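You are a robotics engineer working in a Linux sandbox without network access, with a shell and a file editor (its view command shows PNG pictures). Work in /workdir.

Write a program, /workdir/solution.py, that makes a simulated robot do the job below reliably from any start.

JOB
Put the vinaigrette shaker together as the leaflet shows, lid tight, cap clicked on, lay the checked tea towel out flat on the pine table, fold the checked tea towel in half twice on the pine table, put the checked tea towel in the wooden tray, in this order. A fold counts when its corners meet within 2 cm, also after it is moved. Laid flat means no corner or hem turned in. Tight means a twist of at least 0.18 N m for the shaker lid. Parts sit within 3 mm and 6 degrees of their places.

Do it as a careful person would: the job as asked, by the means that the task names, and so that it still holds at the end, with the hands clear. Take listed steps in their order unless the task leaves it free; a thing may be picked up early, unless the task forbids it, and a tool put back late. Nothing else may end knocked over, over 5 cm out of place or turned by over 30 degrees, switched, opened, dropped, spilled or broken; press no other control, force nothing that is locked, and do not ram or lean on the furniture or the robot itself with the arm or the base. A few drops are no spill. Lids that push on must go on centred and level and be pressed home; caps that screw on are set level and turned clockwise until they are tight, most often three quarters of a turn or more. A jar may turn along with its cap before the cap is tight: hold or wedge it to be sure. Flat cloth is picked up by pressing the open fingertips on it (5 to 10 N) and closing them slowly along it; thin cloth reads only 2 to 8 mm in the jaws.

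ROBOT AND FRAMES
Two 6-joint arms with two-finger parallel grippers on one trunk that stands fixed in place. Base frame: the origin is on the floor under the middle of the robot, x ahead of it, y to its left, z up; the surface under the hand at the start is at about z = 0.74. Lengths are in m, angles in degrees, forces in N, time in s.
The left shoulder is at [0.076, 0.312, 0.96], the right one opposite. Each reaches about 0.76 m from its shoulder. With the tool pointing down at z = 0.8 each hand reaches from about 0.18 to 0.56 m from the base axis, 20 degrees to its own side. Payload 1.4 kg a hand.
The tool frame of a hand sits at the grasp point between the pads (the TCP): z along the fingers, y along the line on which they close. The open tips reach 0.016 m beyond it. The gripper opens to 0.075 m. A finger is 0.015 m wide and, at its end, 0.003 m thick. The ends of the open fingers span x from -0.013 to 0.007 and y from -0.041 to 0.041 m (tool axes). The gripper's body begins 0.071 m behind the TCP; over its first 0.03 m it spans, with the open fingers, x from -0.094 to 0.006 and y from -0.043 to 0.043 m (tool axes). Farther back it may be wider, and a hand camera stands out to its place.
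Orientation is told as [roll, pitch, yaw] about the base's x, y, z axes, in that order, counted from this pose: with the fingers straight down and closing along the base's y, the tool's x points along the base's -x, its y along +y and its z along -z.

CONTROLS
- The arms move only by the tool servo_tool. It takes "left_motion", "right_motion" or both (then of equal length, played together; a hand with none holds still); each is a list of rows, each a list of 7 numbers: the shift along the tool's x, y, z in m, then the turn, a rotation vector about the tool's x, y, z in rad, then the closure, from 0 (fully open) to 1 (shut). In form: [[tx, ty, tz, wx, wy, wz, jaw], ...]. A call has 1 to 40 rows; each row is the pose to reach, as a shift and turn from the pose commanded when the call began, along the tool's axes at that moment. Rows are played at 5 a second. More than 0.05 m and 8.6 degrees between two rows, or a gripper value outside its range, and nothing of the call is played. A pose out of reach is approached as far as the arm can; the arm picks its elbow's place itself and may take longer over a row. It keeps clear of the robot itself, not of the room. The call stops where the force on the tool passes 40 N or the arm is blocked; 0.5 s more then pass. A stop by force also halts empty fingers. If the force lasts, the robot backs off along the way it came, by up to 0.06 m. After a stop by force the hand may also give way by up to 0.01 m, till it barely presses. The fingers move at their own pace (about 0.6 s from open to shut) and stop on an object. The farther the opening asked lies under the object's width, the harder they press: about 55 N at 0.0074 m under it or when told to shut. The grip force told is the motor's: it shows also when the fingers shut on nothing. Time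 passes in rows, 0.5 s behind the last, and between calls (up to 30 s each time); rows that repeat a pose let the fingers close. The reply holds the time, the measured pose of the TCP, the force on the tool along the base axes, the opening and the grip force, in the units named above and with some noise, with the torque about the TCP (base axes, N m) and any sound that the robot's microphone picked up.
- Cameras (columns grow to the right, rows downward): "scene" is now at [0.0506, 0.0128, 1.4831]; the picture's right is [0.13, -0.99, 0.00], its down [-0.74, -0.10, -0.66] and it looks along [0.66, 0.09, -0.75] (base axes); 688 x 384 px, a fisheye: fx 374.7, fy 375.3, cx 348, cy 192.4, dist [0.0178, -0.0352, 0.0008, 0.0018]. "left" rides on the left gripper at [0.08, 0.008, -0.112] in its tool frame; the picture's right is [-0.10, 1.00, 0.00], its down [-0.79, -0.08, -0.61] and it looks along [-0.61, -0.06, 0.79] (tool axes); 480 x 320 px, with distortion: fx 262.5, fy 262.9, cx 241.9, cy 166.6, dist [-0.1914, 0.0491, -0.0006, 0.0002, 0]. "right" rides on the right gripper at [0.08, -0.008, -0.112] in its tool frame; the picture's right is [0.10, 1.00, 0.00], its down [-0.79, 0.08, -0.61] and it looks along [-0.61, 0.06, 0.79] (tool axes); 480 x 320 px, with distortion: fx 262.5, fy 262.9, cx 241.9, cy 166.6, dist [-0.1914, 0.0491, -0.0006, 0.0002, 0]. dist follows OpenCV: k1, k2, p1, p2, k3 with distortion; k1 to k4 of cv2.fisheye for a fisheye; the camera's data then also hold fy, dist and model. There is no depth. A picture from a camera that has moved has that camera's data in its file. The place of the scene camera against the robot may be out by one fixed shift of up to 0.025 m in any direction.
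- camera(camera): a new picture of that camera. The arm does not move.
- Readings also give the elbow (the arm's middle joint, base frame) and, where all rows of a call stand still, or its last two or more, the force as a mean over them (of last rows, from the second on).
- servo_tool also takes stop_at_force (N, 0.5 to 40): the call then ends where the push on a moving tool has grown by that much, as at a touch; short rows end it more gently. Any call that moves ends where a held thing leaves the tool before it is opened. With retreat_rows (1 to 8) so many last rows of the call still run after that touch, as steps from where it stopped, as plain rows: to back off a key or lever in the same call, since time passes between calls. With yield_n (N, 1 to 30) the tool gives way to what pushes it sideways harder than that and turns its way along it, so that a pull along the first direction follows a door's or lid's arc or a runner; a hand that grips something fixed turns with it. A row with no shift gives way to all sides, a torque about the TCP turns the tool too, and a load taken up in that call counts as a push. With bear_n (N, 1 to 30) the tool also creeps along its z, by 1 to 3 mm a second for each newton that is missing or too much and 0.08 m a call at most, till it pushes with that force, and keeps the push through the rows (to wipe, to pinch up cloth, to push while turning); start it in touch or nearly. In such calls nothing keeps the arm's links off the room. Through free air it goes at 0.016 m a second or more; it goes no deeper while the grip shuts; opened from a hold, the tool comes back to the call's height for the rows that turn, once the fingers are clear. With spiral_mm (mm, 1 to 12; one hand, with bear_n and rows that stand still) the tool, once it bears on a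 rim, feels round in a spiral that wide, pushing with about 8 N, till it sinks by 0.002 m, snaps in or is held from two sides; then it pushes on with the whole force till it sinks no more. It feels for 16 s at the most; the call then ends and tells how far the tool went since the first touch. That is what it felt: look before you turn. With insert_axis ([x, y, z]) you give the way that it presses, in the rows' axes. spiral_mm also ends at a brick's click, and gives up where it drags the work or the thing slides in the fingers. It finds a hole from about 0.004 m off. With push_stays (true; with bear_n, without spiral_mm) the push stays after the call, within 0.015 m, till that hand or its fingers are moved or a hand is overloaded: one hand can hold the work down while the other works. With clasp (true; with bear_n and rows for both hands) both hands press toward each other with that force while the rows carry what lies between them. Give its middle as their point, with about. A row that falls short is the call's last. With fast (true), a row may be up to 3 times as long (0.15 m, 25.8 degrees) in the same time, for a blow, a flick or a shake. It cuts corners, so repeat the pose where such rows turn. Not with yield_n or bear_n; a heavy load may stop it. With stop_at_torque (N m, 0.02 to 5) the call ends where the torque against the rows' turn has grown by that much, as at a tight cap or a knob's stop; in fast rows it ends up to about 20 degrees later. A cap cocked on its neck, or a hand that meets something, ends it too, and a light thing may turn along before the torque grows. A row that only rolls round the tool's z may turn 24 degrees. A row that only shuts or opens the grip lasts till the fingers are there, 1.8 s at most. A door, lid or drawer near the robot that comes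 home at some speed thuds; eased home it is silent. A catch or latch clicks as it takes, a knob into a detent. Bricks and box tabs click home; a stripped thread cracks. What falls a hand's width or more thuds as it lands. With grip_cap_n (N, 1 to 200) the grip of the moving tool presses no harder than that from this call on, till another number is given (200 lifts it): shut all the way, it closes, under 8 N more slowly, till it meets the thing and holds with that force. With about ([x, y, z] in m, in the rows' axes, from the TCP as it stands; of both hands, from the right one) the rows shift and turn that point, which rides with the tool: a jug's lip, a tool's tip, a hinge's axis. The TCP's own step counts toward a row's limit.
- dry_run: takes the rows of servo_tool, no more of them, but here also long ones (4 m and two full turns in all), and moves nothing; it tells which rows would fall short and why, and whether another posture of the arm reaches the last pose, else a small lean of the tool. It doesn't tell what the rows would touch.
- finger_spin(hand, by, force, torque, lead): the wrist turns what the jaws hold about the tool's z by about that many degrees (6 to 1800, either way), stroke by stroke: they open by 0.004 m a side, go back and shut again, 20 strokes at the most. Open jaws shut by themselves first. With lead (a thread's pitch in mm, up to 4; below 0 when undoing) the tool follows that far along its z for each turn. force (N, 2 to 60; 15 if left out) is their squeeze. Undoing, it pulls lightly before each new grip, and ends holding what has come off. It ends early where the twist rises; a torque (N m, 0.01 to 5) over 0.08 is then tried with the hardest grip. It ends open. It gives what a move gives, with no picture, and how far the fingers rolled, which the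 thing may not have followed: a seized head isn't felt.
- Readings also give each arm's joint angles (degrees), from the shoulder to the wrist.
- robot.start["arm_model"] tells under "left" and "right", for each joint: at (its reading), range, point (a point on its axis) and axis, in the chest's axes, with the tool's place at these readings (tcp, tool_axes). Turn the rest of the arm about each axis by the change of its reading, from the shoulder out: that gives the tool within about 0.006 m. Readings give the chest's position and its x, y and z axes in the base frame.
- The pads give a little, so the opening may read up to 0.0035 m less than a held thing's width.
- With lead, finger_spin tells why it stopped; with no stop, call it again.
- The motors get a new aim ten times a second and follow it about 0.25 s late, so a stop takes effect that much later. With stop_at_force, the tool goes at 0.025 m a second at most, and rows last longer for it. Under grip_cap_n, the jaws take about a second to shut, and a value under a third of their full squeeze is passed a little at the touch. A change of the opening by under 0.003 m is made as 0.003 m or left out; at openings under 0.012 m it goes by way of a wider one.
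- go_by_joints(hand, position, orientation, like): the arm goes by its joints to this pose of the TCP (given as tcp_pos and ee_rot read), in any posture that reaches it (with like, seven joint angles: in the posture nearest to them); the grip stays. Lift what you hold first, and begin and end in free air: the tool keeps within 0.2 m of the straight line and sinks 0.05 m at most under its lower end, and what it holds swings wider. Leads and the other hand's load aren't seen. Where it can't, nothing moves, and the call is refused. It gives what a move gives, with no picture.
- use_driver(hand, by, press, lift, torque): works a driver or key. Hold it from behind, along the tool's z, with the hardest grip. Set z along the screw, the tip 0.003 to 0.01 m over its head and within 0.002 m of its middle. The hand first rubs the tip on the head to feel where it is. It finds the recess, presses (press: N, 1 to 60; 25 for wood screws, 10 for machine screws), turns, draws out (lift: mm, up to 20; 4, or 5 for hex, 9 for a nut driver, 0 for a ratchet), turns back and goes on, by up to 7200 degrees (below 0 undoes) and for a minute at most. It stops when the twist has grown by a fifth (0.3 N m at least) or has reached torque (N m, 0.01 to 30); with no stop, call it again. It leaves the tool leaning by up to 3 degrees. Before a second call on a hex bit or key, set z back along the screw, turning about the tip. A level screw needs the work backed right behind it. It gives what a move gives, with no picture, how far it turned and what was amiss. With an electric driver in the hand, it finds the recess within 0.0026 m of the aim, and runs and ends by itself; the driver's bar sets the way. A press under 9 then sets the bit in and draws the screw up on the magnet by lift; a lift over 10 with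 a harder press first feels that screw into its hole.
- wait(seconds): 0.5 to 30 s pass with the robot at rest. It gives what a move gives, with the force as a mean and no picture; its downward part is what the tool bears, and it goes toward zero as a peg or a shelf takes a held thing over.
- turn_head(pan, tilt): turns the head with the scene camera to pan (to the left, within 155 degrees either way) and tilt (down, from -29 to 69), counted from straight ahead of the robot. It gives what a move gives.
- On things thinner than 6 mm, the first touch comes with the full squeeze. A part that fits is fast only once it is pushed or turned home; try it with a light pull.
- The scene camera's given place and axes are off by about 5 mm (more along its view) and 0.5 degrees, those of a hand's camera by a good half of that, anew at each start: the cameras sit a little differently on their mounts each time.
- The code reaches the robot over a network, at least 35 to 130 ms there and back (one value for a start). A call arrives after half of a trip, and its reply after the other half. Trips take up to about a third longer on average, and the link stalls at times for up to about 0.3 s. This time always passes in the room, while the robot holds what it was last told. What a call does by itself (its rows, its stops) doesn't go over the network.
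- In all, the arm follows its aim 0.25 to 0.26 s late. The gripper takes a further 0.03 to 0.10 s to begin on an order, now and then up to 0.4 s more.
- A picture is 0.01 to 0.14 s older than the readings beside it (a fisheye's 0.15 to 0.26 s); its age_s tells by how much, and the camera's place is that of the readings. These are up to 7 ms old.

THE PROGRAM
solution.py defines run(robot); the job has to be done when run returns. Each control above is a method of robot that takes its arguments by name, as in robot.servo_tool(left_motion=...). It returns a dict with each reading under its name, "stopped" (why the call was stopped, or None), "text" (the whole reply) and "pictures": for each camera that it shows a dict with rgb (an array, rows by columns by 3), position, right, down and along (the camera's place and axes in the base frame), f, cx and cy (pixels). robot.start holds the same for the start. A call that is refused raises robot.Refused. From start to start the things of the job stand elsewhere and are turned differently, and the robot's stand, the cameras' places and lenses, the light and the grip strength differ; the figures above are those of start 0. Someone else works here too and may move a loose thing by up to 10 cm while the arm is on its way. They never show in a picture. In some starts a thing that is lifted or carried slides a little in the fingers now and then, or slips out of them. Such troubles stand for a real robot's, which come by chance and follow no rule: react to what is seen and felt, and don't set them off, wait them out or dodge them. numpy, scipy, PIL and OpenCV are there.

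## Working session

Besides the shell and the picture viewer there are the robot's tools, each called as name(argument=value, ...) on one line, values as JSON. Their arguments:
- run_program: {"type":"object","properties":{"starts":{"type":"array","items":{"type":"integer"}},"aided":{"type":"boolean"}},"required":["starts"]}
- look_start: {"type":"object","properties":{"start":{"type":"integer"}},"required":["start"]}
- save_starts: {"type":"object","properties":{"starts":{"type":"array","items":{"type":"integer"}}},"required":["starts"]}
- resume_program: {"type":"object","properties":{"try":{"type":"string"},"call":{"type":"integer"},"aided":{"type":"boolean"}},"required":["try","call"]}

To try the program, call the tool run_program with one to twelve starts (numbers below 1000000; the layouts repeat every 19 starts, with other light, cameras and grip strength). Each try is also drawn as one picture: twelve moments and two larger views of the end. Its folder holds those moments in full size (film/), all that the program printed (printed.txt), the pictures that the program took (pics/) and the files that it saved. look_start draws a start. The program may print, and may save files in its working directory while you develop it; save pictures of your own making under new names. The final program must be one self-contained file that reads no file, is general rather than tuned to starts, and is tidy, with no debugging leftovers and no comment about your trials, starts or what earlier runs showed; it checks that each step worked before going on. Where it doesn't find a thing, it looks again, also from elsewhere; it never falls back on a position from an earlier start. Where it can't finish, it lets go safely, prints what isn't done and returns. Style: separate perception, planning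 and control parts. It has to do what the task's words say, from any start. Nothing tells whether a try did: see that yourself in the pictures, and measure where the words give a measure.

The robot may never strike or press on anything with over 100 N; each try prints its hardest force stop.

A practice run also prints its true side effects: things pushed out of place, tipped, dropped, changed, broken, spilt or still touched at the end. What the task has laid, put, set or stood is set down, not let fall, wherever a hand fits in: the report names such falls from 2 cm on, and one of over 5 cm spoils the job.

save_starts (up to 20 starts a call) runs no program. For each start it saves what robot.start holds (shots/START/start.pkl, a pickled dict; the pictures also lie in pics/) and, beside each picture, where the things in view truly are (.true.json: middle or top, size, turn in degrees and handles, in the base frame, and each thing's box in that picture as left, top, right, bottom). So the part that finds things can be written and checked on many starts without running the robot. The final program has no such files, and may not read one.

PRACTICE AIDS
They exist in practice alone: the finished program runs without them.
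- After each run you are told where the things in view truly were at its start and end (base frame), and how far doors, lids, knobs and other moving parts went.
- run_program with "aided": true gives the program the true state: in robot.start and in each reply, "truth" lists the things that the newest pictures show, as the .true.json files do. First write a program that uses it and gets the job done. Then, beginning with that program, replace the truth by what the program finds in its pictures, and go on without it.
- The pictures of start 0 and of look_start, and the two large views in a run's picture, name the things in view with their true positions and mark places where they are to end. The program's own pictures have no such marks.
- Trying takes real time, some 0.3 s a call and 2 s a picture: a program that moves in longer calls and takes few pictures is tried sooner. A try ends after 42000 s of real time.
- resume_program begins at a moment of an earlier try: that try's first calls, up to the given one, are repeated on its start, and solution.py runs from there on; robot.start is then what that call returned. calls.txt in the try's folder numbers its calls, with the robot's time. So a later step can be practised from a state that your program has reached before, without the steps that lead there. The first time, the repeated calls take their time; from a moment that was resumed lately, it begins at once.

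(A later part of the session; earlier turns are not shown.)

resume_program(try="072_start62", call=471, aided=true)

```text
start 62: the program ran to its end; ended at 1016 s after 10 calls; force stops 0; side effects: none; picture: runs/074_start62/film.png
truly, at the start (base frame, m): vinaigrette shaker middle [0.567, 0.199, 0.767], turned 81.0 degrees; strainer insert middle [0.406, 0.342, 0.754], turned -126.0 degrees; shaker lid middle [0.308, 0.396, 0.764], turned -136.0 degrees; spout cap middle [0.326, 0.236, 0.755], turned -21.0 degrees; checked tea towel middle [0.373, -0.029, 0.764], its own corners [[0.402, -0.084, 0.741], [0.246, 0.004, 0.741], [0.295, -0.092, 0.743], [0.57, -0.007, 0.741]], 16% lying open; pine table top [0.535, -0.05, 0.74], turned -90.0 degrees; linen tray top [0.336, -0.437, 0.745], turned -99.0 degrees; prep board middle [0.36, 0.296, 0.743], turned -94.0 degrees
truly, at the end (base frame, m): vinaigrette shaker middle [0.387, 0.424, 0.8], turned 4.0 degrees; shaker lid middle [0.387, 0.424, 0.862], turned 98.0 degrees; spout cap middle [0.387, 0.424, 0.878], turned 9.0 degrees; checked tea towel middle [0.564, -0.026, 0.745], its own corners [[0.641, -0.149, 0.751], [0.616, -0.134, 0.752], [0.638, -0.157, 0.744], [0.636, -0.15, 0.745]], 26% lying open; pine table top [0.535, -0.05, 0.74], turned -90.0 degrees; linen tray top [0.336, -0.437, 0.745], turned -99.0 degrees; wooden tray middle [0.336, -0.437, 0.755], turned -99.0 degrees; prep board middle [0.36, 0.296, 0.743], turned -94.0 degrees
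[474] opened [[-2, 7, 1], [6, -2, -5], [1, -2, -4], [1, -1, -2]]
[476] wiped [[60, 5, -1], [66, -2, -9], [60, 1, -1], [61, 0, 1]]
[478] lifted [[97, -14, -26], [70, -5, -9], [60, -3, -6], [61, -4, -2]]
[481] fold2 c1-c0 [-25, 15, 1] c2-c3 [2, -7, -1] c3-c0 [-5, -1, -6] max 33 top 0.774
real 69 calls 481
```

```bash
cd /workdir/dev; python3 v9.py 074_start62:475:500 4 1 s
```

```text
[476, 478, 481]
```

View /workdir/view/a.png

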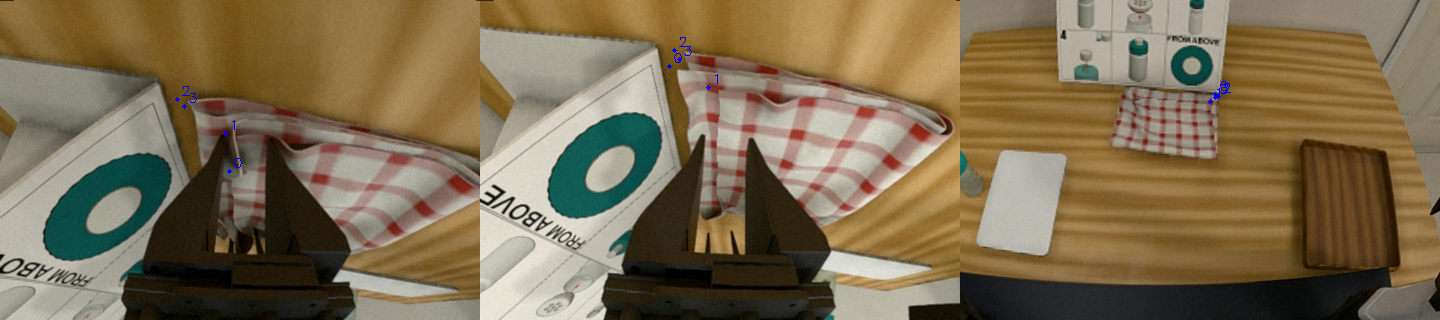

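```bash
cd /workdir/dev; python3 - <<'EOF'
from env import *
L=load_log('072_start62'); V={v.call:v for v in L['views']}
ims=[V[464].rgb[70:190,160:340],V[470].rgb[70:190,190:480][:, :180],V[474].rgb[70:190,170:350],V[476].rgb[30:150,190:370],V[476].rgb[50:170,300:480],V[479].rgb[135:255,270:450]]
show([cv2.resize(np.ascontiguousarray(i),None,fx=3.4,fy=3.4,interpolation=cv2.INTER_CUBIC) for i in ims],3,1)
EOF
```

```text
(no output)
```

View /workdir/view/a.png

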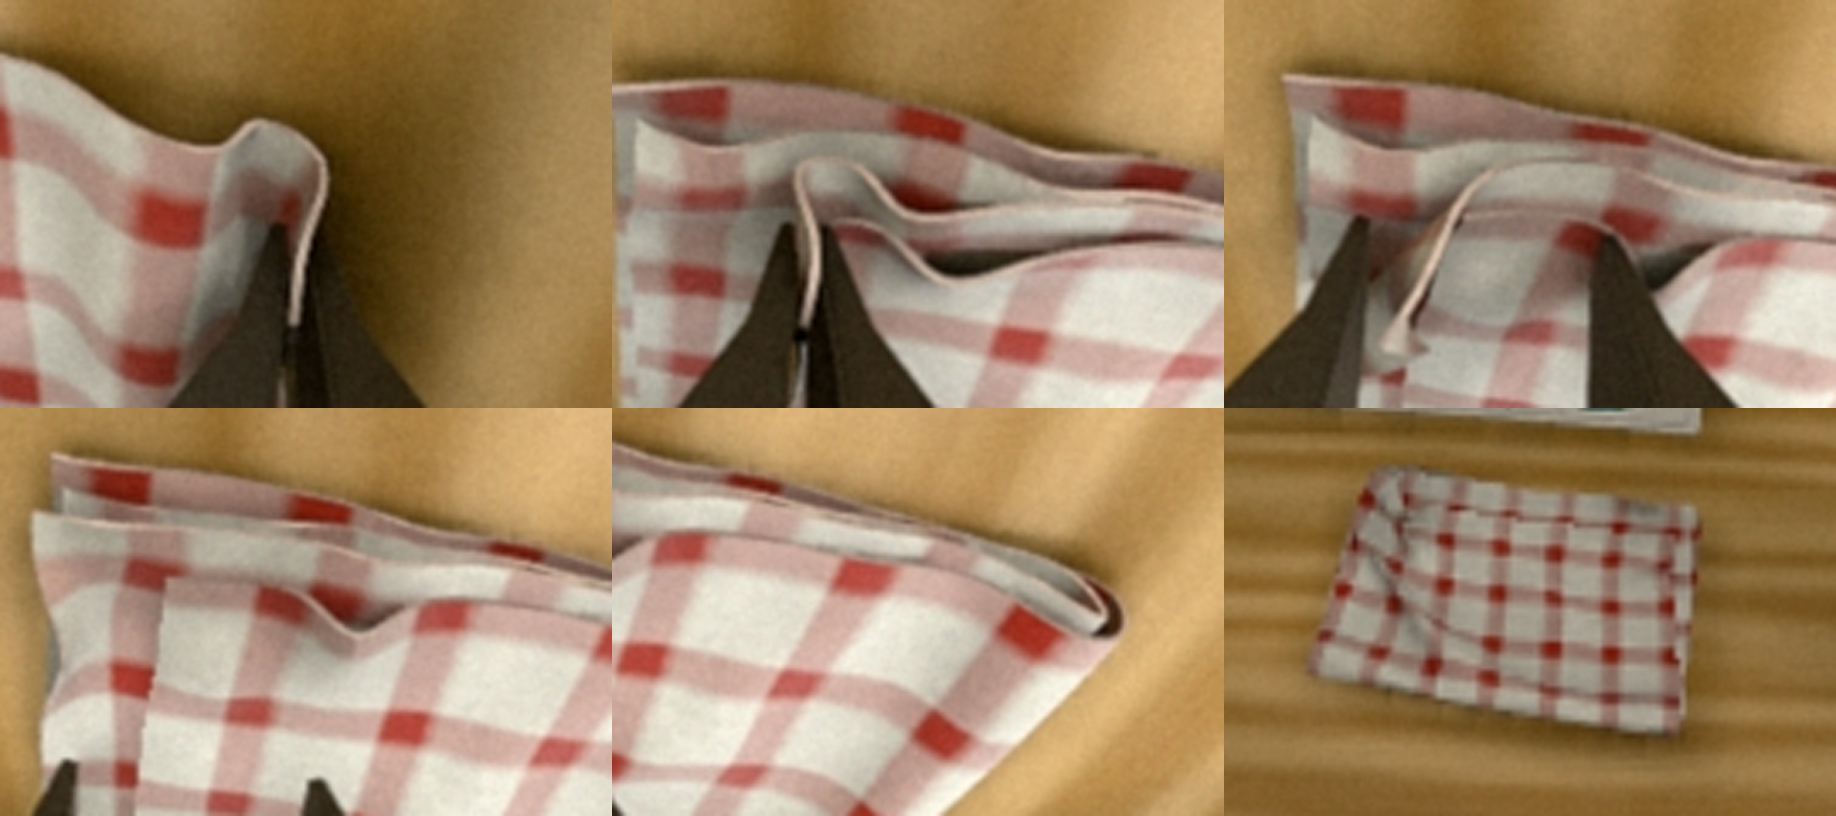

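```bash
cd /workdir/dev; grep -E "^\[46[0-8]\]" ../runs/066_start62/trace.txt | cut -c1-200; cat > /tmp/k.py <<'EOF'
from fake import *
rig=FakeRig('030_start62','laid'); layout,parts,spread=rig.extra; job=TowelJob(rig,layout,parts.values()); L,R=rig.arms
for x in (0.25,0.265):
  for y in (0.08,0.13,0.17,0.2,0.23):
    out=[]
    for yaw in (0,15,30,180,165):
        ok=[]
        for pitch in range(-32,41,8):
            P=tips_at(vec(x,y,TABLE),tool_axes(yaw,pitch)); c=awkwardness(R,P,job.room,0.056)
            if c<math.inf: ok.append((pitch,round(c,1)))
        out.append((yaw,[(p,float(c)) for p,c in ok]))
    print(x,y,[o for o in out if o[1]])
EOF
python3 /tmp/k.py 2>&1 || PYTHONPATH=. python3 /tmp/k.py
```

```text
[461] under left ([-2, -7, 0], 99, {3: [4, 5, 4]})
[462] under right None
[462] carry 0.03988 [(21, 18, 0, 0), (21, 21, 90, 0)]
[463] settle [(5.2), (2.8)]
[464] settle [(6.7), (5.6)]
[465] settle [(2.0), (2.3)]
[465] carry 0.03997 [(17, 17, 0, 0), (19, 19, 90, 0)]
[468] landed c1-c0 [44, -9, 0] c2-c3 [5, -36, 34] c3-c0 [349, -5, -1] max 358 top 0.778 moved [[0, 0, 0], [0, 0, 0]] [[13, -12, 16], [3, 1, 14]]
Traceback (most recent call last):
  File "/tmp/k.py", line 1, in <module>
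    from fake import *
ModuleNotFoundError: No module named 'fake'Traceback (most recent call last):
  File "/tmp/k.py", line 1, in <module>
    from fake import *
  File "/workdir/dev/fake.py", line 2, in <module>
    from env import *
  File "/workdir/dev/env.py", line 4, in <module>
    from sol_dev import *
  File "/tmp/sol_dev.py", line 15, in <module>
    import cv2
ModuleNotFoundError: No module named 'cv2'
```

```bash
cd /workdir/dev; ls; wc -l src/*; cat build.py mk.sh; cat src/10_geometry.py src/20_view.py
```

```text
a.py
b.py
base0.py
base1.py
base2.py
build.py
c1.py
c2.py
c3.py
c4.py
c5.py
c6.py
cam.py
d1.py
d2.py
d3.py
d4.py
d5.py
d6.py
d7.py
d8.py
d9.py
data.py
dbg.py
dry.pkl
ed.py
env.py
err.pkl
err_005_start17.pkl
err_005_start3.pkl
fake.py
fk.py
kin.py
mk.sh
mont.py
o1.py
o2.py
o3.py
ortho.py
overviews.pkl
p0.py
p1.py
p10.py
p11.py
p12.py
p2.py
p3.py
p4.py
p5.py
p6.py
p7.py
p8.py
p9.py
pairs.pkl
q1.py
q2.py
q3.py
q4.py
q5.py
q6.py
r1.py
r2.py
s1.py
s2.py
src
src_bak_038
src_bak_064
t1.py
t2.py
t3.py
t4.py
t5.py
t6.py
t7.py
t8.py
t9.py
tr.sh
v1.py
v2.py
v3.py
v4.py
v5.py
v6.py
v7.py
v8.py
v9.py
w1.py
x1.py
x10.py
x11.py
x12.py
x13.py
x14.py
x15.py
x2.py
x3.py
x4.py
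x5.py
x6.py
x7.py
x8.py
x9.py
xd.py
xf.py
xg.py
xh.py
xi.py
xj.py
xk.py
xl.py
xm.py
   215 src/10_geometry.py
   256 src/20_view.py
   104 src/22_calibration.py
    69 src/23_layout.py
   364 src/24_parts.py
   178 src/26_cloth.py
   313 src/30_planning.py
   115 src/32_cloth_planning.py
   255 src/40_control.py
    37 src/50_job.py
   343 src/52_shaker.py
   204 src/60_towel.py
  2453 total
"""build.py final | build.py EXPERIMENT.py [try checkpoint]"""
import sys, glob, pickle, zlib, base64
def source(debug):
    s = ''.join(open(f).read() for f in sorted(glob.glob('/workdir/dev/src/*.py')))
    if debug: return s + open('/workdir/dev/dbg.py').read()
    return ''.join(l for l in s.splitlines(True) if '#DBG' not in l)
if __name__ == '__main__':
    if sys.argv[1] == 'final': s = source(False)
    else:
        s = source(True)
        if len(sys.argv) > 2:
            st = pickle.load(open(f'/workdir/runs/{sys.argv[2]}/log.pkl', 'rb'))['states'][sys.argv[3]]
            s += f'\nBLOB = {base64.b64encode(zlib.compress(pickle.dumps(st)))!r}\n'; print('resume', sys.argv[2], 'call', st[0])
        s += '\n' + open(sys.argv[1]).read() + '\ndef run(robot): debug_run(robot, body)\n'
    compile(s, 'solution.py', 'exec'); open('/workdir/solution.py', 'w').write(s)
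#!/bin/bash
# mk.sh LIB RUN CHECKPOINT 'body'
cd /workdir/dev; cat $1 > /tmp/x.py; printf 'def body(robot):\n    job=resume(robot); rig=job.rig; L,R=rig.arms\n    %s\n' "$4" >> /tmp/x.py; python3 build.py /tmp/x.py $2 $3
"""Assembles the vinaigrette shaker, then lays out, folds and puts away the tea towel.

The file has five parts: geometry, perception (pictures to things), planning (things to
poses), control (poses to calls on the robot) and the job itself. Lengths are in metres,
angles in degrees, and poses are true ones: the readings are corrected by a calibration
that the robot makes at the start.
"""
import contextlib
import functools
import itertools
import math
import re
from dataclasses import dataclass, replace

import cv2
import numpy as np
from scipy import ndimage
from scipy.optimize import least_squares
from scipy.spatial import cKDTree
from scipy.spatial.transform import Rotation

TABLE = 0.74
UP = np.array([0.0, 0.0, 1.0])


class Trouble(Exception):
    """A step of the job did not work out."""


class Dropped(Trouble):
    """What a hand held has left it."""


# ======================================================================================
# Geometry
# ======================================================================================

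def vec(*parts):
    return np.hstack(parts).astype(float)


def norm(v):
    return np.linalg.norm(v, axis=-1)


def unit(v):
    return v / np.maximum(norm(v), 1e-12)[..., None]


def heading(angle):
    """The level unit vector at this angle from the base's x."""
    return vec(math.cos(math.radians(angle)), math.sin(math.radians(angle)), 0)


def bearing(v):
    return math.degrees(math.atan2(v[1], v[0]))


def wrap(angle, period=360):
    return (angle + period / 2) % period - period / 2


def angle_between(a, b):
    return math.degrees(math.acos(np.clip(unit(a) @ unit(b), -1, 1)))


def at_height(point, z):
    return vec(point[0], point[1], z)


def rotation(rotvec):
    """The matrix of a rotation vector given in degrees."""
    return cv2.Rodrigues(np.radians(np.asarray(rotvec, float)))[0]


def rotvec_of(matrix):
    return Rotation.from_matrix(matrix).as_rotvec(degrees=True)


def rotation_between(a, b):
    return rotation(unit(np.cross(a, b)) * angle_between(a, b))


def cross2(a, b):
    return a[..., 0] * b[..., 1] - a[..., 1] * b[..., 0]


FINGERS_DOWN = np.diag([-1.0, 1.0, -1.0])


def tool_axes(yaw, lean=0.0, toward=None):
    """Fingers down, turned by yaw, then their tips leant toward a bearing (yaw if none)."""
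    side = np.cross(heading(yaw if toward is None else toward), UP)
    return rotation(side * lean) @ rotation(UP * yaw) @ FINGERS_DOWN


@dataclass
class Pose:
    p: np.ndarray
    R: np.ndarray

    def shifted(self, shift):
        return Pose(self.p + shift, self.R)

    def raised(self, height):
        return self.shifted(UP * height)

    def backed(self, distance):
        return self.shifted(-self.R[:, 2] * distance)

    def turned(self, turn, about):
        return Pose(about + turn @ (self.p - about), turn @ self.R)

    def toward(self, other, share):
        return Pose(self.p + (other.p - self.p) * share,
                    self.R @ rotation(rotvec_of(self.R.T @ other.R) * share))

    def to_base(self, points):
        return self.p + points @ self.R.T

    def to_local(self, points):
        return (points - self.p) @ self.R

    def then(self, local):
        return Pose(self.to_base(local.p), self.R @ local.R)

    def inverse(self):
        return Pose(-self.p @ self.R, self.R.T)


class Chain:
    """The kinematics of one arm, with its joints' stiffness and friction."""

    LOW = np.array([-148.0, -88, 35, -88, -88, -118])
    HIGH = np.array([148.0, 118, 175, 88, 88, 118])
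    AXES = np.array([[0.0, 0, 1], [0, 1, 0], [0, 1, 0], [0, 1, 0], [0, 0, 1], [1, 0, 0]])
    LINKS = np.array([[0.02, 0, 0], [0, 0, 0.264], [0.245, 0, 0.06], [0.074, 0, 0], [0, 0, 0],
                      [0.1663, 0, -0.044]])
    ZERO = np.array([0.0, 0, 90, 0, 0, 0])
    FLANGE = np.array([[0.0, 0, 1], [0, 1, 0], [-1, 0, 0]])
    STIFFNESS = np.radians([80.0, 75, 80, 14, 10, 10])
    HAND_BALLS = np.array([[-0.044, 0, -0.125], [-0.044, 0, -0.085], [-0.035, 0, -0.045], [-0.015, 0, -0.005],
                           [0.08, 0, -0.112]])
    RADII = vec([0.06] * 2, [0.046] * 5, [0.065] * 3, 0.035, 0.055, 0.048, 0.04, 0.025, 0.025)

    def __init__(self, side):
        self.base = vec(0.06, 0.3 * side, 0.96)

    def frames(self, q):
        """The tool's pose, and a point on each joint's axis with that axis."""
        p, R, points, axes = self.base, np.eye(3), [], []
        for axis, angle, link in zip(self.AXES, q - self.ZERO, self.LINKS):
            points.append(p)
            axes.append(R @ axis)
            R = R @ rotation(axis * angle)
            p = p + R @ link
        return Pose(p, R @ self.FLANGE), np.array(points), np.array(axes)

    def forward(self, q):
        return self.frames(q)[0]

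    def balls(self, q):
        """The centres of the balls, of RADII, that enclose forearm, wrist and hand."""
        pose, points, axes = self.frames(q)
        return np.vstack([np.linspace(points[2], points[3], 8)[:7], np.linspace(points[3], points[4], 3),
                          points[4] + 0.07 * axes[4], pose.to_base(self.HAND_BALLS)])

    def inverse(self, pose):
        """The joint angles for a pose, or None where it is too far away."""
        wrist = pose.p - pose.R @ vec(0.044, 0, 0.1663) - self.base
        pan = bearing(wrist)
        local = rotation(-UP * pan) @ pose.R
        yaw = math.asin(min(max(local[1, 2], -1), 1))
        pitch = math.atan2(-local[2, 2], local[0, 2])
        hand = rotation((0, math.degrees(pitch), 0)) @ rotation(UP * math.degrees(yaw))
        rest = hand.T @ local @ self.FLANGE.T
        out = math.hypot(wrist[0], wrist[1]) - 0.02 - 0.074 * math.cos(pitch)
        up = wrist[2] + 0.074 * math.sin(pitch)
        upper, fore = 0.264, math.hypot(0.245, 0.06)
        cosine = (out * out + up * up - upper * upper - fore * fore) / (2 * upper * fore)
        if abs(cosine) > 1:
            return None
        bend = math.acos(cosine)
        shoulder = math.atan2(out, up) - math.atan2(fore * math.sin(bend), upper + fore * cosine)
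        elbow = bend + math.atan2(0.06, 0.245)
        return np.degrees([math.radians(pan), shoulder, elbow, pitch - shoulder - elbow + math.pi / 2,
                           yaw, math.atan2(rest[2, 1], rest[1, 1])])

    def true_pose(self, q, errors):
        """Where the tool is at a reading, given six joint offsets and the base's shift (mm)."""
        return self.forward(q + errors[:6] + self._sag(q)).shifted(errors[6:9] / 1000)

    def reading_for(self, pose, errors):
        q = self.inverse(pose.shifted(-errors[6:9] / 1000))
        return None if q is None else q - errors[:6] - self._sag(q - errors[:6])

    @staticmethod
    def _sag(q):
        """The wrist droops as the hand is held out."""
        return vec(0, 0, 0, 0.65 * math.sin(math.radians(q[1] + q[2] + q[3])), 0, 0)

    def margin(self, q):
        return -99.0 if q is None else min((q - self.LOW).min(), (self.HIGH - q).min())

    def deflection(self, q, force):
        """How far the joints' aims have to lead for the tool to push with this force."""
        pose, points, axes = self.frames(q)
        return np.cross(axes, pose.p - points) @ force / self.STIFFNESS

    def play(self, q):
        """How far each joint trails its aim by friction. The shoulder's grows with its load."""
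        pose, points, axes = self.frames(q)
        lever = np.cross(points[[2, 3, 5]] - points[1], -UP) @ axes[1]
        load = abs(lever @ (10.8, 7.1, 13.0))
        return vec(0.42, 0.33 + 0.11 * load, 0.88, 0.85, 0.7, 0.8)


# ======================================================================================
# Perception
# ======================================================================================

def camera_pose(picture):
    """The camera's pose as the robot reports it."""
    u, _, v = np.linalg.svd(np.array([picture["right"], picture["down"], picture["along"]], float).T)
    return Pose(vec(picture["position"]), u @ v)


def corrected(pose, error):
    """A camera's pose after a shift (mm) and a turn about its own axes (degrees)."""
    return Pose(pose.p + error[:3] / 1000, pose.R @ rotation(error[3:]))


class View:
    """A picture with its camera. One from a hand also knows that hand's joints and pose."""

    def __init__(self, picture, pose, q=None, hand=None):
        self.rgb = np.asarray(picture["rgb"])
        self.pose, self.rated_pose, self.q, self.hand = pose, camera_pose(picture), q, hand
        self.focal = vec(picture["f"], picture["fy"])
        self.centre = vec(picture["cx"], picture["cy"])
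        self.dist = vec(picture["dist"])
        self.fisheye = picture["model"] == "fisheye"
        trace_view(self)  #DBG

    def smooth(self, sigma=0.7):
        return cv2.GaussianBlur(self.rgb.astype(np.float32), (0, 0), sigma)

    def project(self, points, pose=None):
        """The pixels of points; those far outside the field of view land off the picture."""
        x, y, z = np.moveaxis((pose or self.pose).to_local(np.asarray(points, float)), -1, 0)
        k, off_axis = self.dist, np.hypot(x, y)
        if self.fisheye:
            angle = np.arctan2(off_axis, z)
            a2 = angle * angle
            scale = angle * (1 + a2 * (k[0] + a2 * (k[1] + a2 * (k[2] + a2 * k[3])))) / np.maximum(off_axis, 1e-9)
            return np.stack([x * scale, y * scale], -1) * self.focal + self.centre
        depth = np.maximum(z, off_axis / 2 + 1e-6)
        x, y = x / depth, y / depth
        r2 = x * x + y * y
        scale = 1 + r2 * (k[0] + r2 * (k[1] + r2 * k[4]))
        return np.stack([x * scale + 2 * k[2] * x * y + k[3] * (r2 + 2 * x * x),
                         y * scale + 2 * k[3] * x * y + k[2] * (r2 + 2 * y * y)], -1) * self.focal + self.centre

    def rays(self, pixels):
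        pixels = np.ascontiguousarray(pixels, float)
        matrix = np.array([[self.focal[0], 0, self.centre[0]], [0, self.focal[1], self.centre[1]], [0, 0, 1]])
        flat = pixels.reshape(-1, 1, 2)
        if self.fisheye:
            plane = cv2.fisheye.undistortPoints(flat, matrix, self.dist)
        else:
            plane = cv2.undistortPointsIter(flat, matrix, self.dist, None, None, (3, 30, 1e-8))
        rays = unit(np.c_[plane.reshape(-1, 2), np.ones(len(flat))]) @ self.pose.R.T
        return rays.reshape(pixels.shape[:-1] + (3,))

    def on_level(self, pixels, z):
        rays = self.rays(pixels)
        return self.pose.p + rays * ((z - self.pose.p[2]) / np.minimum(rays[..., 2], -0.02))[..., None]

    def shows(self, pixels, border=2):
        height, width = self.rgb.shape[:2]
        return ((pixels >= border) & (pixels <= (width - 1 - border, height - 1 - border))).all(-1)

    def from_above(self, image, grid, z=TABLE):
        """An image of this view, resampled onto a level grid; zero where it shows nothing."""
        pixels = self.project(grid.points(z)).astype(np.float32)
        return cv2.remap(image, pixels[..., 0], pixels[..., 1], cv2.INTER_LINEAR)


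@dataclass
class Grid:
    """A map of a part of the table: rows run along x, columns along y."""
    x: tuple
    y: tuple
    cell: float

    @property
    def shape(self):
        return tuple(round((high - low) / self.cell) for low, high in (self.x, self.y))

    def points(self, z):
        xs, ys = (low + np.arange(count) * self.cell for (low, _), count in zip((self.x, self.y), self.shape))
        return np.stack(np.broadcast_arrays(xs[:, None], ys[None, :], z), -1)

    def place(self, cells):
        return np.asarray(cells) * self.cell + (self.x[0], self.y[0])

    def cells(self, places):
        return (np.asarray(places)[..., :2] - (self.x[0], self.y[0])) / self.cell


WORKTOP = Grid((0.16, 0.80), (-0.76, 0.66), 0.004)


def sample(image, pixels):
    return ndimage.map_coordinates(image, [pixels[..., 1], pixels[..., 0]], order=1, mode="nearest")


def disc(radius):
    return cv2.getStructuringElement(cv2.MORPH_ELLIPSE, (2 * radius + 1, 2 * radius + 1))


def grown(mask, radius):
    """A mask grown by so many pixels, or shrunk if the radius is negative."""
    operation = cv2.dilate if radius > 0 else cv2.erode
    return operation(mask.astype(np.uint8), disc(abs(radius))) > 0


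class Colours:
    """Colour cues of a view, taken against the pine so that light and colour cast drop out."""

    def __init__(self, view):
        self.image = view.smooth()
        logs = np.log(self.image + 3)
        blue, green = logs[..., 2] - logs[..., 0], logs[..., 1] - logs[..., 0]
        top = self.image.max(2)
        pine = (blue < -0.55) & (green > 0.55 * blue) & (green < -0.05) & (top > 40)
        pine &= top > 0.75 * np.median(top[pine]) if pine.any() else pine
        if pine.sum() < 200:
            self.pine, pine_blue, pine_green = np.percentile(top, 70), -0.95, -0.33
        else:
            self.pine, pine_blue, pine_green = (np.median(cue[pine]) for cue in (top, blue, green))
        self.brightness = top / self.pine
        self.blue, self.green = blue - pine_blue, green - pine_green
        self.dark = self.brightness < 0.3
        self.pale = np.clip(self.blue / 0.8, 0, 1)
        self.dim = (math.log(self.pine) + pine_green - logs[..., 1]) / 0.5
        self.red = 0.33 * self.blue - self.green
        self.cloth = (self.blue - self.green) / 0.42


def steepest_fall(image, pixels, normals, reach):
    """Where along each normal an image falls most steeply: the offsets and the falls."""
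    offsets = np.arange(-reach - 2, reach + 2.01, 0.5)
    profiles = sample(image, pixels[:, None] + normals[:, None] * offsets[:, None])
    falls = profiles[:, :-6] - profiles[:, 6:]
    middles = offsets[3:-3]
    best = np.argmax(falls * (1 - 0.3 * (middles / (reach + 1)) ** 2), axis=1)
    near = np.clip(best[:, None] + np.arange(-1, 7), 0, len(offsets) - 2)
    weights = np.take_along_axis(np.maximum(-np.diff(profiles), 0), near, 1) ** 2 + 1e-12
    return (weights * (offsets[near] + 0.25)).sum(1) / weights.sum(1), falls[np.arange(len(best)), best]


def robust_fit(misses, priors, x, spread, scale, weight=1.0):
    """One linearised least-squares step in which misses well over `scale` count for little."""
    def linearised(function):
        value = function(x)
        return value, np.array([(function(x + step) - value) / 0.01 for step in np.diag(0.01 * spread)]).T

    (miss, slope), (prior, prior_slope) = linearised(misses), linearised(priors)
    step = np.zeros(len(x))
    for _ in range(12):
        weights = (weight / scale) ** 2 / (1 + ((miss + slope @ step) / scale) ** 2)
        step = -np.linalg.solve(slope.T * weights @ slope + prior_slope.T @ prior_slope,
                                slope.T * weights @ miss + prior_slope.T @ prior)
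    return x + step * spread


@dataclass
class Slab:
    """A rectangular thing on the table; yaw is the bearing of its length."""
    centre: np.ndarray
    yaw: float
    size: tuple

    @property
    def axes(self):
        return np.array([heading(self.yaw)[:2], heading(self.yaw + 90)[:2]])

    def at(self, along, across, z=TABLE):
        """The point that lies so far from the centre, along the length and to the left of it."""
        return vec(self.centre + (along, across) @ self.axes, z)

    def corners(self):
        return self.centre + np.array([[-1, -1], [1, -1], [1, 1], [-1, 1]]) * self.size / 2 @ self.axes

    def distance(self, points):
        """The level distance of points from the outline, negative inside."""
        beyond = abs((np.asarray(points)[..., :2] - self.centre) @ self.axes.T) - np.divide(self.size, 2)
        return norm(np.maximum(beyond, 0)) + np.minimum(beyond.max(-1), 0)

    def outline(self, spacing, inset=0.0):
        """Points along the four sides, less an inset at the corners, with their outward normals."""
        corners, points, normals = self.corners(), [], []
        for a, b in zip(corners, np.roll(corners, -1, 0)):
            along = unit(b - a)
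            steps = np.linspace(inset, norm(b - a) - inset, int(norm(b - a) / spacing + 0.01))
            points.append(a + steps[:, None] * along)
            normals.append(np.tile((along[1], -along[0]), (len(steps), 1)))
        return np.vstack(points), np.vstack(normals)


def best_rectangle(inside, around, grid, size, yaws):
    """The rectangle that is best filled by one map and ringed by another, with its score."""
    span = int(norm(vec(size)) / 2 / grid.cell) + 6
    offsets = (np.indices((2 * span + 1,) * 2).transpose(1, 2, 0) - span) * grid.cell
    best = (-np.inf, None)
    for yaw in yaws:
        distance = Slab(np.zeros(2), yaw, size).distance(offsets)
        score = 0
        for image, zone in ((inside, (distance < 0) & (distance > -0.03)), (around, (distance > 0) & (distance < 0.016))):
            score = score + cv2.filter2D(image.astype(np.float32), -1, (zone / zone.sum()).astype(np.float32),
                                         borderType=cv2.BORDER_CONSTANT)
        cell = np.unravel_index(score.argmax(), score.shape)
        if score[cell] / 2 > best[0]:
            best = (score[cell] / 2, Slab(grid.place(cell), float(yaw), size))
    return best


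BOARD_SIZE, BOARD_HEIGHT = (0.24, 0.17), 0.007
TRAY_SIZE, TRAY_HEIGHT, TRAY_FLOOR = (0.305, 0.235), 0.03, 0.005


def find_board(view):
    """The white prep board, roughly, or None."""
    colours = Colours(view)
    lit = view.from_above((~colours.dark).astype(np.float32), WORKTOP, TABLE + 0.005)
    pale = view.from_above(colours.pale, WORKTOP, TABLE + 0.005)
    score, board = best_rectangle(lit * (pale > 0.6), lit * (pale < 0.4), WORKTOP, BOARD_SIZE, range(-90, 90, 3))
    return board if score > 0.7 else None


def find_tray(view):
    """The tray, which is darker and redder than the pine, roughly, or None."""
    colours = Colours(view)
    wood, redder, dark, dim = (view.from_above(image.astype(np.float32), WORKTOP, TABLE + TRAY_HEIGHT / 2) for image in (
        colours.cloth < 0.55, colours.red - 0.13 * np.minimum(colours.blue, 0) > 0.032, colours.dark, colours.dim))
    floor = grown(grown(wood * redder > 0.5, -2), 3)
    tray = wood * np.maximum(np.clip(dim - 0.4, 0, 1) * (0.5 + 0.5 * grown(floor, 4)), floor)
    hidden = grown(grown(dark > 0.5, -3), 4)
    score, tray = best_rectangle(np.where(hidden, 0.8, tray), np.where(hidden, 0.6, 1 - tray), WORKTOP, TRAY_SIZE,
                                 range(-90, 90, 2))
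    trace("tray", score)  #DBG
    return tray if score > 0.62 else None


def fingertip_pixels(view, mount):
    """The pixels of the two open fingers' ends, seen dark against whatever lies behind them."""
    brightness, found = view.smooth().max(2), []
    for u, v in view.project(FINGER_ENDS, mount).astype(int):
        window = cv2.resize(brightness[v - 28:v + 28, u - 28:u + 28], None, fx=4, fy=4)
        finger = window < (np.percentile(window, 3) + np.percentile(window[:56], 30)) / 2
        labels, count = ndimage.label(finger)
        if not count:
            return np.full((2, 2), np.nan)
        rows, columns = np.nonzero(labels == 1 + np.argmax(np.bincount(labels.ravel())[1:]))
        end = rows < rows.min() + 8
        found.append(vec(u - 28.5 + (columns[end].mean() + 0.5) / 4, v - 28.5 + rows.min() / 4))
    return np.array(found)


FINGER_ENDS = np.array([[0.007, -0.039, 0.016], [0.007, 0.039, 0.016]])
```

```bash
cd /workdir/dev; cat src/26_cloth.py
```

```text
CLOTH = Grid((0.15, 0.72), (-0.76, 0.5), 0.002)
CLOTH_LEVEL = TABLE + 0.002
CHECK = 0.04


@dataclass
class Corner:
    """A corner of the cloth's outline: its tip, its bisector and the angle between its sides."""
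    tip: np.ndarray
    inward: np.ndarray
    angle: float = 90


def contour_of(mask, grid):
    """The outline of a mask, anticlockwise, with a point every millimetre."""
    contours, _ = cv2.findContours(mask.astype(np.uint8), cv2.RETR_EXTERNAL, cv2.CHAIN_APPROX_NONE)
    if not contours or cv2.contourArea(max(contours, key=len)) * grid.cell ** 2 < 4e-4:
        return np.zeros((0, 2))
    points = ndimage.gaussian_filter1d(grid.place(max(contours, key=len)[:, 0, ::-1]), 1.2, axis=0, mode="wrap")
    points = np.vstack([points, points[:1]])
    marks = np.r_[0, np.cumsum(norm(np.diff(points, axis=0)))]
    points = np.array([np.interp(np.arange(0, marks[-1], 0.001), marks, column) for column in points.T]).T
    return points if cross2(points, np.roll(points, -1, 0)).sum() > 0 else points[::-1]


def line_through(points):
    """A point on the line that fits the points best, and its direction from first to last."""
    way = np.linalg.svd(points - points.mean(0), full_matrices=False)[2][0]
    return points.mean(0), way * np.sign(way @ (points[-1] - points[0]))


def corners_of(contour, reach=35, bluntest=135):
    """The jutting corners of a contour, judged by `reach` millimetres of each side."""
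    if len(contour) < 3 * reach:
        return []
    back, ahead = (unit(np.roll(contour, shift, 0) - contour) for shift in (reach, -reach))
    angles = np.degrees(np.arctan2(cross2(ahead, back), (ahead * back).sum(1))) % 360
    corners = []
    for index in np.flatnonzero((angles == ndimage.minimum_filter1d(angles, reach + 1, mode="wrap")) & (angles < bluntest)):
        (a, u), (b, v) = (line_through(contour.take(index + way * np.arange(6, reach + 1), 0, mode="wrap"))
                          for way in (1, -1))
        tip = a + u * cross2(b - a, v) / max(cross2(u, v), 1e-6)
        if norm(tip - contour[index]) > 0.008:
            tip, u, v = contour[index], ahead[index], back[index]
        corners.append(Corner(vec(tip, TABLE), vec(unit(u + v), 0), angle_between(u, v)))
    return corners


def checks_in(red, mask, grid):
    """The middles of the red squares in which the towel's stripes cross."""
    red = ndimage.gaussian_filter(red, 0.0028 / grid.cell)
    peaks = np.argwhere((red == ndimage.maximum_filter(red, round(0.016 / grid.cell) | 1)) & mask & (red > 0.2))
    peaks = peaks[((peaks > 0) & (peaks < np.array(red.shape) - 1)).all(1)]
    if not len(peaks):
        return np.zeros((0, 2))
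    peaks = peaks[red[tuple(peaks.T)] > 0.62 * np.percentile(red[tuple(peaks.T)], 80)]
    middle = red[tuple(peaks.T)]
    sides = np.array([[red[tuple((peaks + way * step).T)] for step in np.eye(2, dtype=int)] for way in (-1, 1)])
    return grid.place(peaks + ((sides[1] - sides[0]) / np.maximum(4 * middle - 2 * sides.sum(0), 1e-6)).T)


class Weave:
    """A run of checks that belong to one unbroken piece of the cloth, grown from one of them.

    `weft` holds their places on the cloth itself and `points` those on the table.
    """

    def __init__(self, checks, seed, yaw, slack=0.007):
        self.weft, self.points = np.zeros((0, 2)), np.zeros((0, 2))
        if not len(checks):
            return
        tree, self.axes = cKDTree(checks), np.array([heading(yaw)[:2], heading(yaw + 90)[:2]])
        taken = {(0, 0): tree.query(seed[:2])[1]}
        while len(taken) > len(self.points):
            self.weft, self.points = CHECK * np.array(list(taken)), checks[list(taken.values())]
            for cell in sorted({(i + a, j + b) for i, j in taken for a, b in ((1, 0), (-1, 0), (0, 1), (0, -1))} - set(taken)):
                miss, index = tree.query(self.place(CHECK * vec(cell)))
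                if miss < slack and index not in taken.values():
                    taken[cell] = index

    def _near(self, spot):
        """The affine map from the cloth to the table that holds about a spot on the cloth."""
        offsets = self.weft - spot
        weights = 1 / (1 + (norm(offsets) / 0.05) ** 4)
        design = np.c_[offsets, np.ones(len(offsets))]
        stiff = np.diag([1, 1, 0]) * 2e-4 * weights.max()
        return np.linalg.solve(design.T * weights @ design + stiff,
                               design.T * weights @ self.points + stiff[:, :2] @ self.axes)

    def place(self, spot):
        """Where a spot of the cloth lies on the table."""
        return self._near(spot)[2]

    def spot(self, place):
        """Which spot of the cloth lies at a place on the table."""
        spot = self.weft[np.argmin(norm(self.points - place[:2]))]
        for _ in range(2):
            local = self._near(spot)
            spot = spot + np.linalg.solve(local[:2].T, place[:2] - local[2])
        return spot


class Cloth:
    """The towel as one view shows it, taken to lie on the table."""

    def __init__(self, view, layout, grid=CLOTH):
        colours = Colours(view)
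        self.grid, self.mask = grid, layout.towel(view, grid)
        self.contour = contour_of(self.mask, grid)
        self.area = self.mask.sum() * grid.cell ** 2
        self.checks = checks_in(view.from_above(colours.red, grid, CLOTH_LEVEL), self.mask, grid)
        shown = view.from_above((~colours.dark).astype(np.float32), grid) > 0.9
        shown[[0, -1]] = shown[:, [0, -1]] = False
        shown = grown(shown, -round(0.01 / grid.cell))
        self.corners = [corner for corner in corners_of(self.contour)
                        if ndimage.map_coordinates(shown, grid.cells(corner.tip)[:, None], order=0)[0]]

    def corner_near(self, guess, within):
        """The corner that is most like an expected one, or None."""
        return best((norm(corner.tip - guess.tip) + angle_between(corner.inward, guess.inward) / 3000, corner)
                    for corner in self.corners
                    if norm(corner.tip - guess.tip) < within and angle_between(corner.inward, guess.inward) < 60)

    def tip_toward(self, way, near=None, within=1.0):
        """The part of the outline that juts out farthest this way, or None."""
        points = self.contour if near is None else self.contour[norm(self.contour - near[:2]) < within]
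        if not len(points):
            return None
        tip = vec(points[np.argmax(points @ way[:2])], TABLE)
        cells = self.grid.points(TABLE)[self.mask]
        return Corner(tip, unit(cells[norm(cells - tip) < 0.035].mean(0) - tip))

    def weave_at(self, corner, slack=0.007):
        """The checks that run on from a corner, along its sides."""
        return Weave(self.checks, corner.tip + 0.035 * corner.inward, bearing(corner.inward) - 45, slack)


def weave_yaw(checks, about):
    """The bearing of the stripes that run nearest to the bearing `about`."""
    pairs = cKDTree(checks).query_pairs(1.15 * CHECK, output_type="ndarray")
    steps = (checks[pairs[:, 1]] - checks[pairs[:, 0]]) @ (1, 1j)
    return about + wrap(np.angle((steps ** 4).sum(), deg=True) / 4 - about, 90)


class Sheet:
    """Cloth that lies as a rectangle, open or folded, measured on the weave of its top layer."""

    def __init__(self, cloth, yaw):
        if len(cloth.checks) < 9:
            raise Trouble("the towel's checks do not show")
        self.cloth, self.yaw = cloth, weave_yaw(cloth.checks, yaw)
        self.weave = Weave(cloth.checks, cloth.checks.mean(0), self.yaw)
        rim = np.array([self.weave.spot(point) for point in cloth.contour[::3]])
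        low, high = np.percentile(rim, (4, 96), axis=0)
        shares = (2 * rim - low - high) / (high - low)
        low, high = np.array([[np.median(rim[side * shares[:, axis] >= abs(shares).max(1), axis]) for axis in (0, 1)]
                              for side in (-1, 1)])
        self.middle, self.size = (low + high) / 2, high - low
        self.rim = rim - self.middle

    def at(self, along, across):
        """Where the spot lies that is so far from the middle, along the stripes of `yaw` and to their left."""
        return vec(self.weave.place(self.middle + (along, across)), TABLE)

    def seen_again(self, point, cloth):
        """Where a point of the sheet lies in a closer view of the cloth, or None if that view differs."""
        near = self.weave.points[norm(self.weave.points - point[:2]) < 0.075]
        if min(len(near), len(cloth.checks)) < 3:
            return None
        shifts = cloth.checks[cKDTree(cloth.checks).query(near)[1]] - near
        alike = shifts[norm(shifts - np.median(shifts, axis=0)) < 0.004]
        return point + vec(alike.mean(0), 0) if len(alike) >= 3 else None


def patch(point, reach=0.1):
    return Grid((point[0] - reach, point[0] + reach), (point[1] - reach, point[1] + reach), 0.001)
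```

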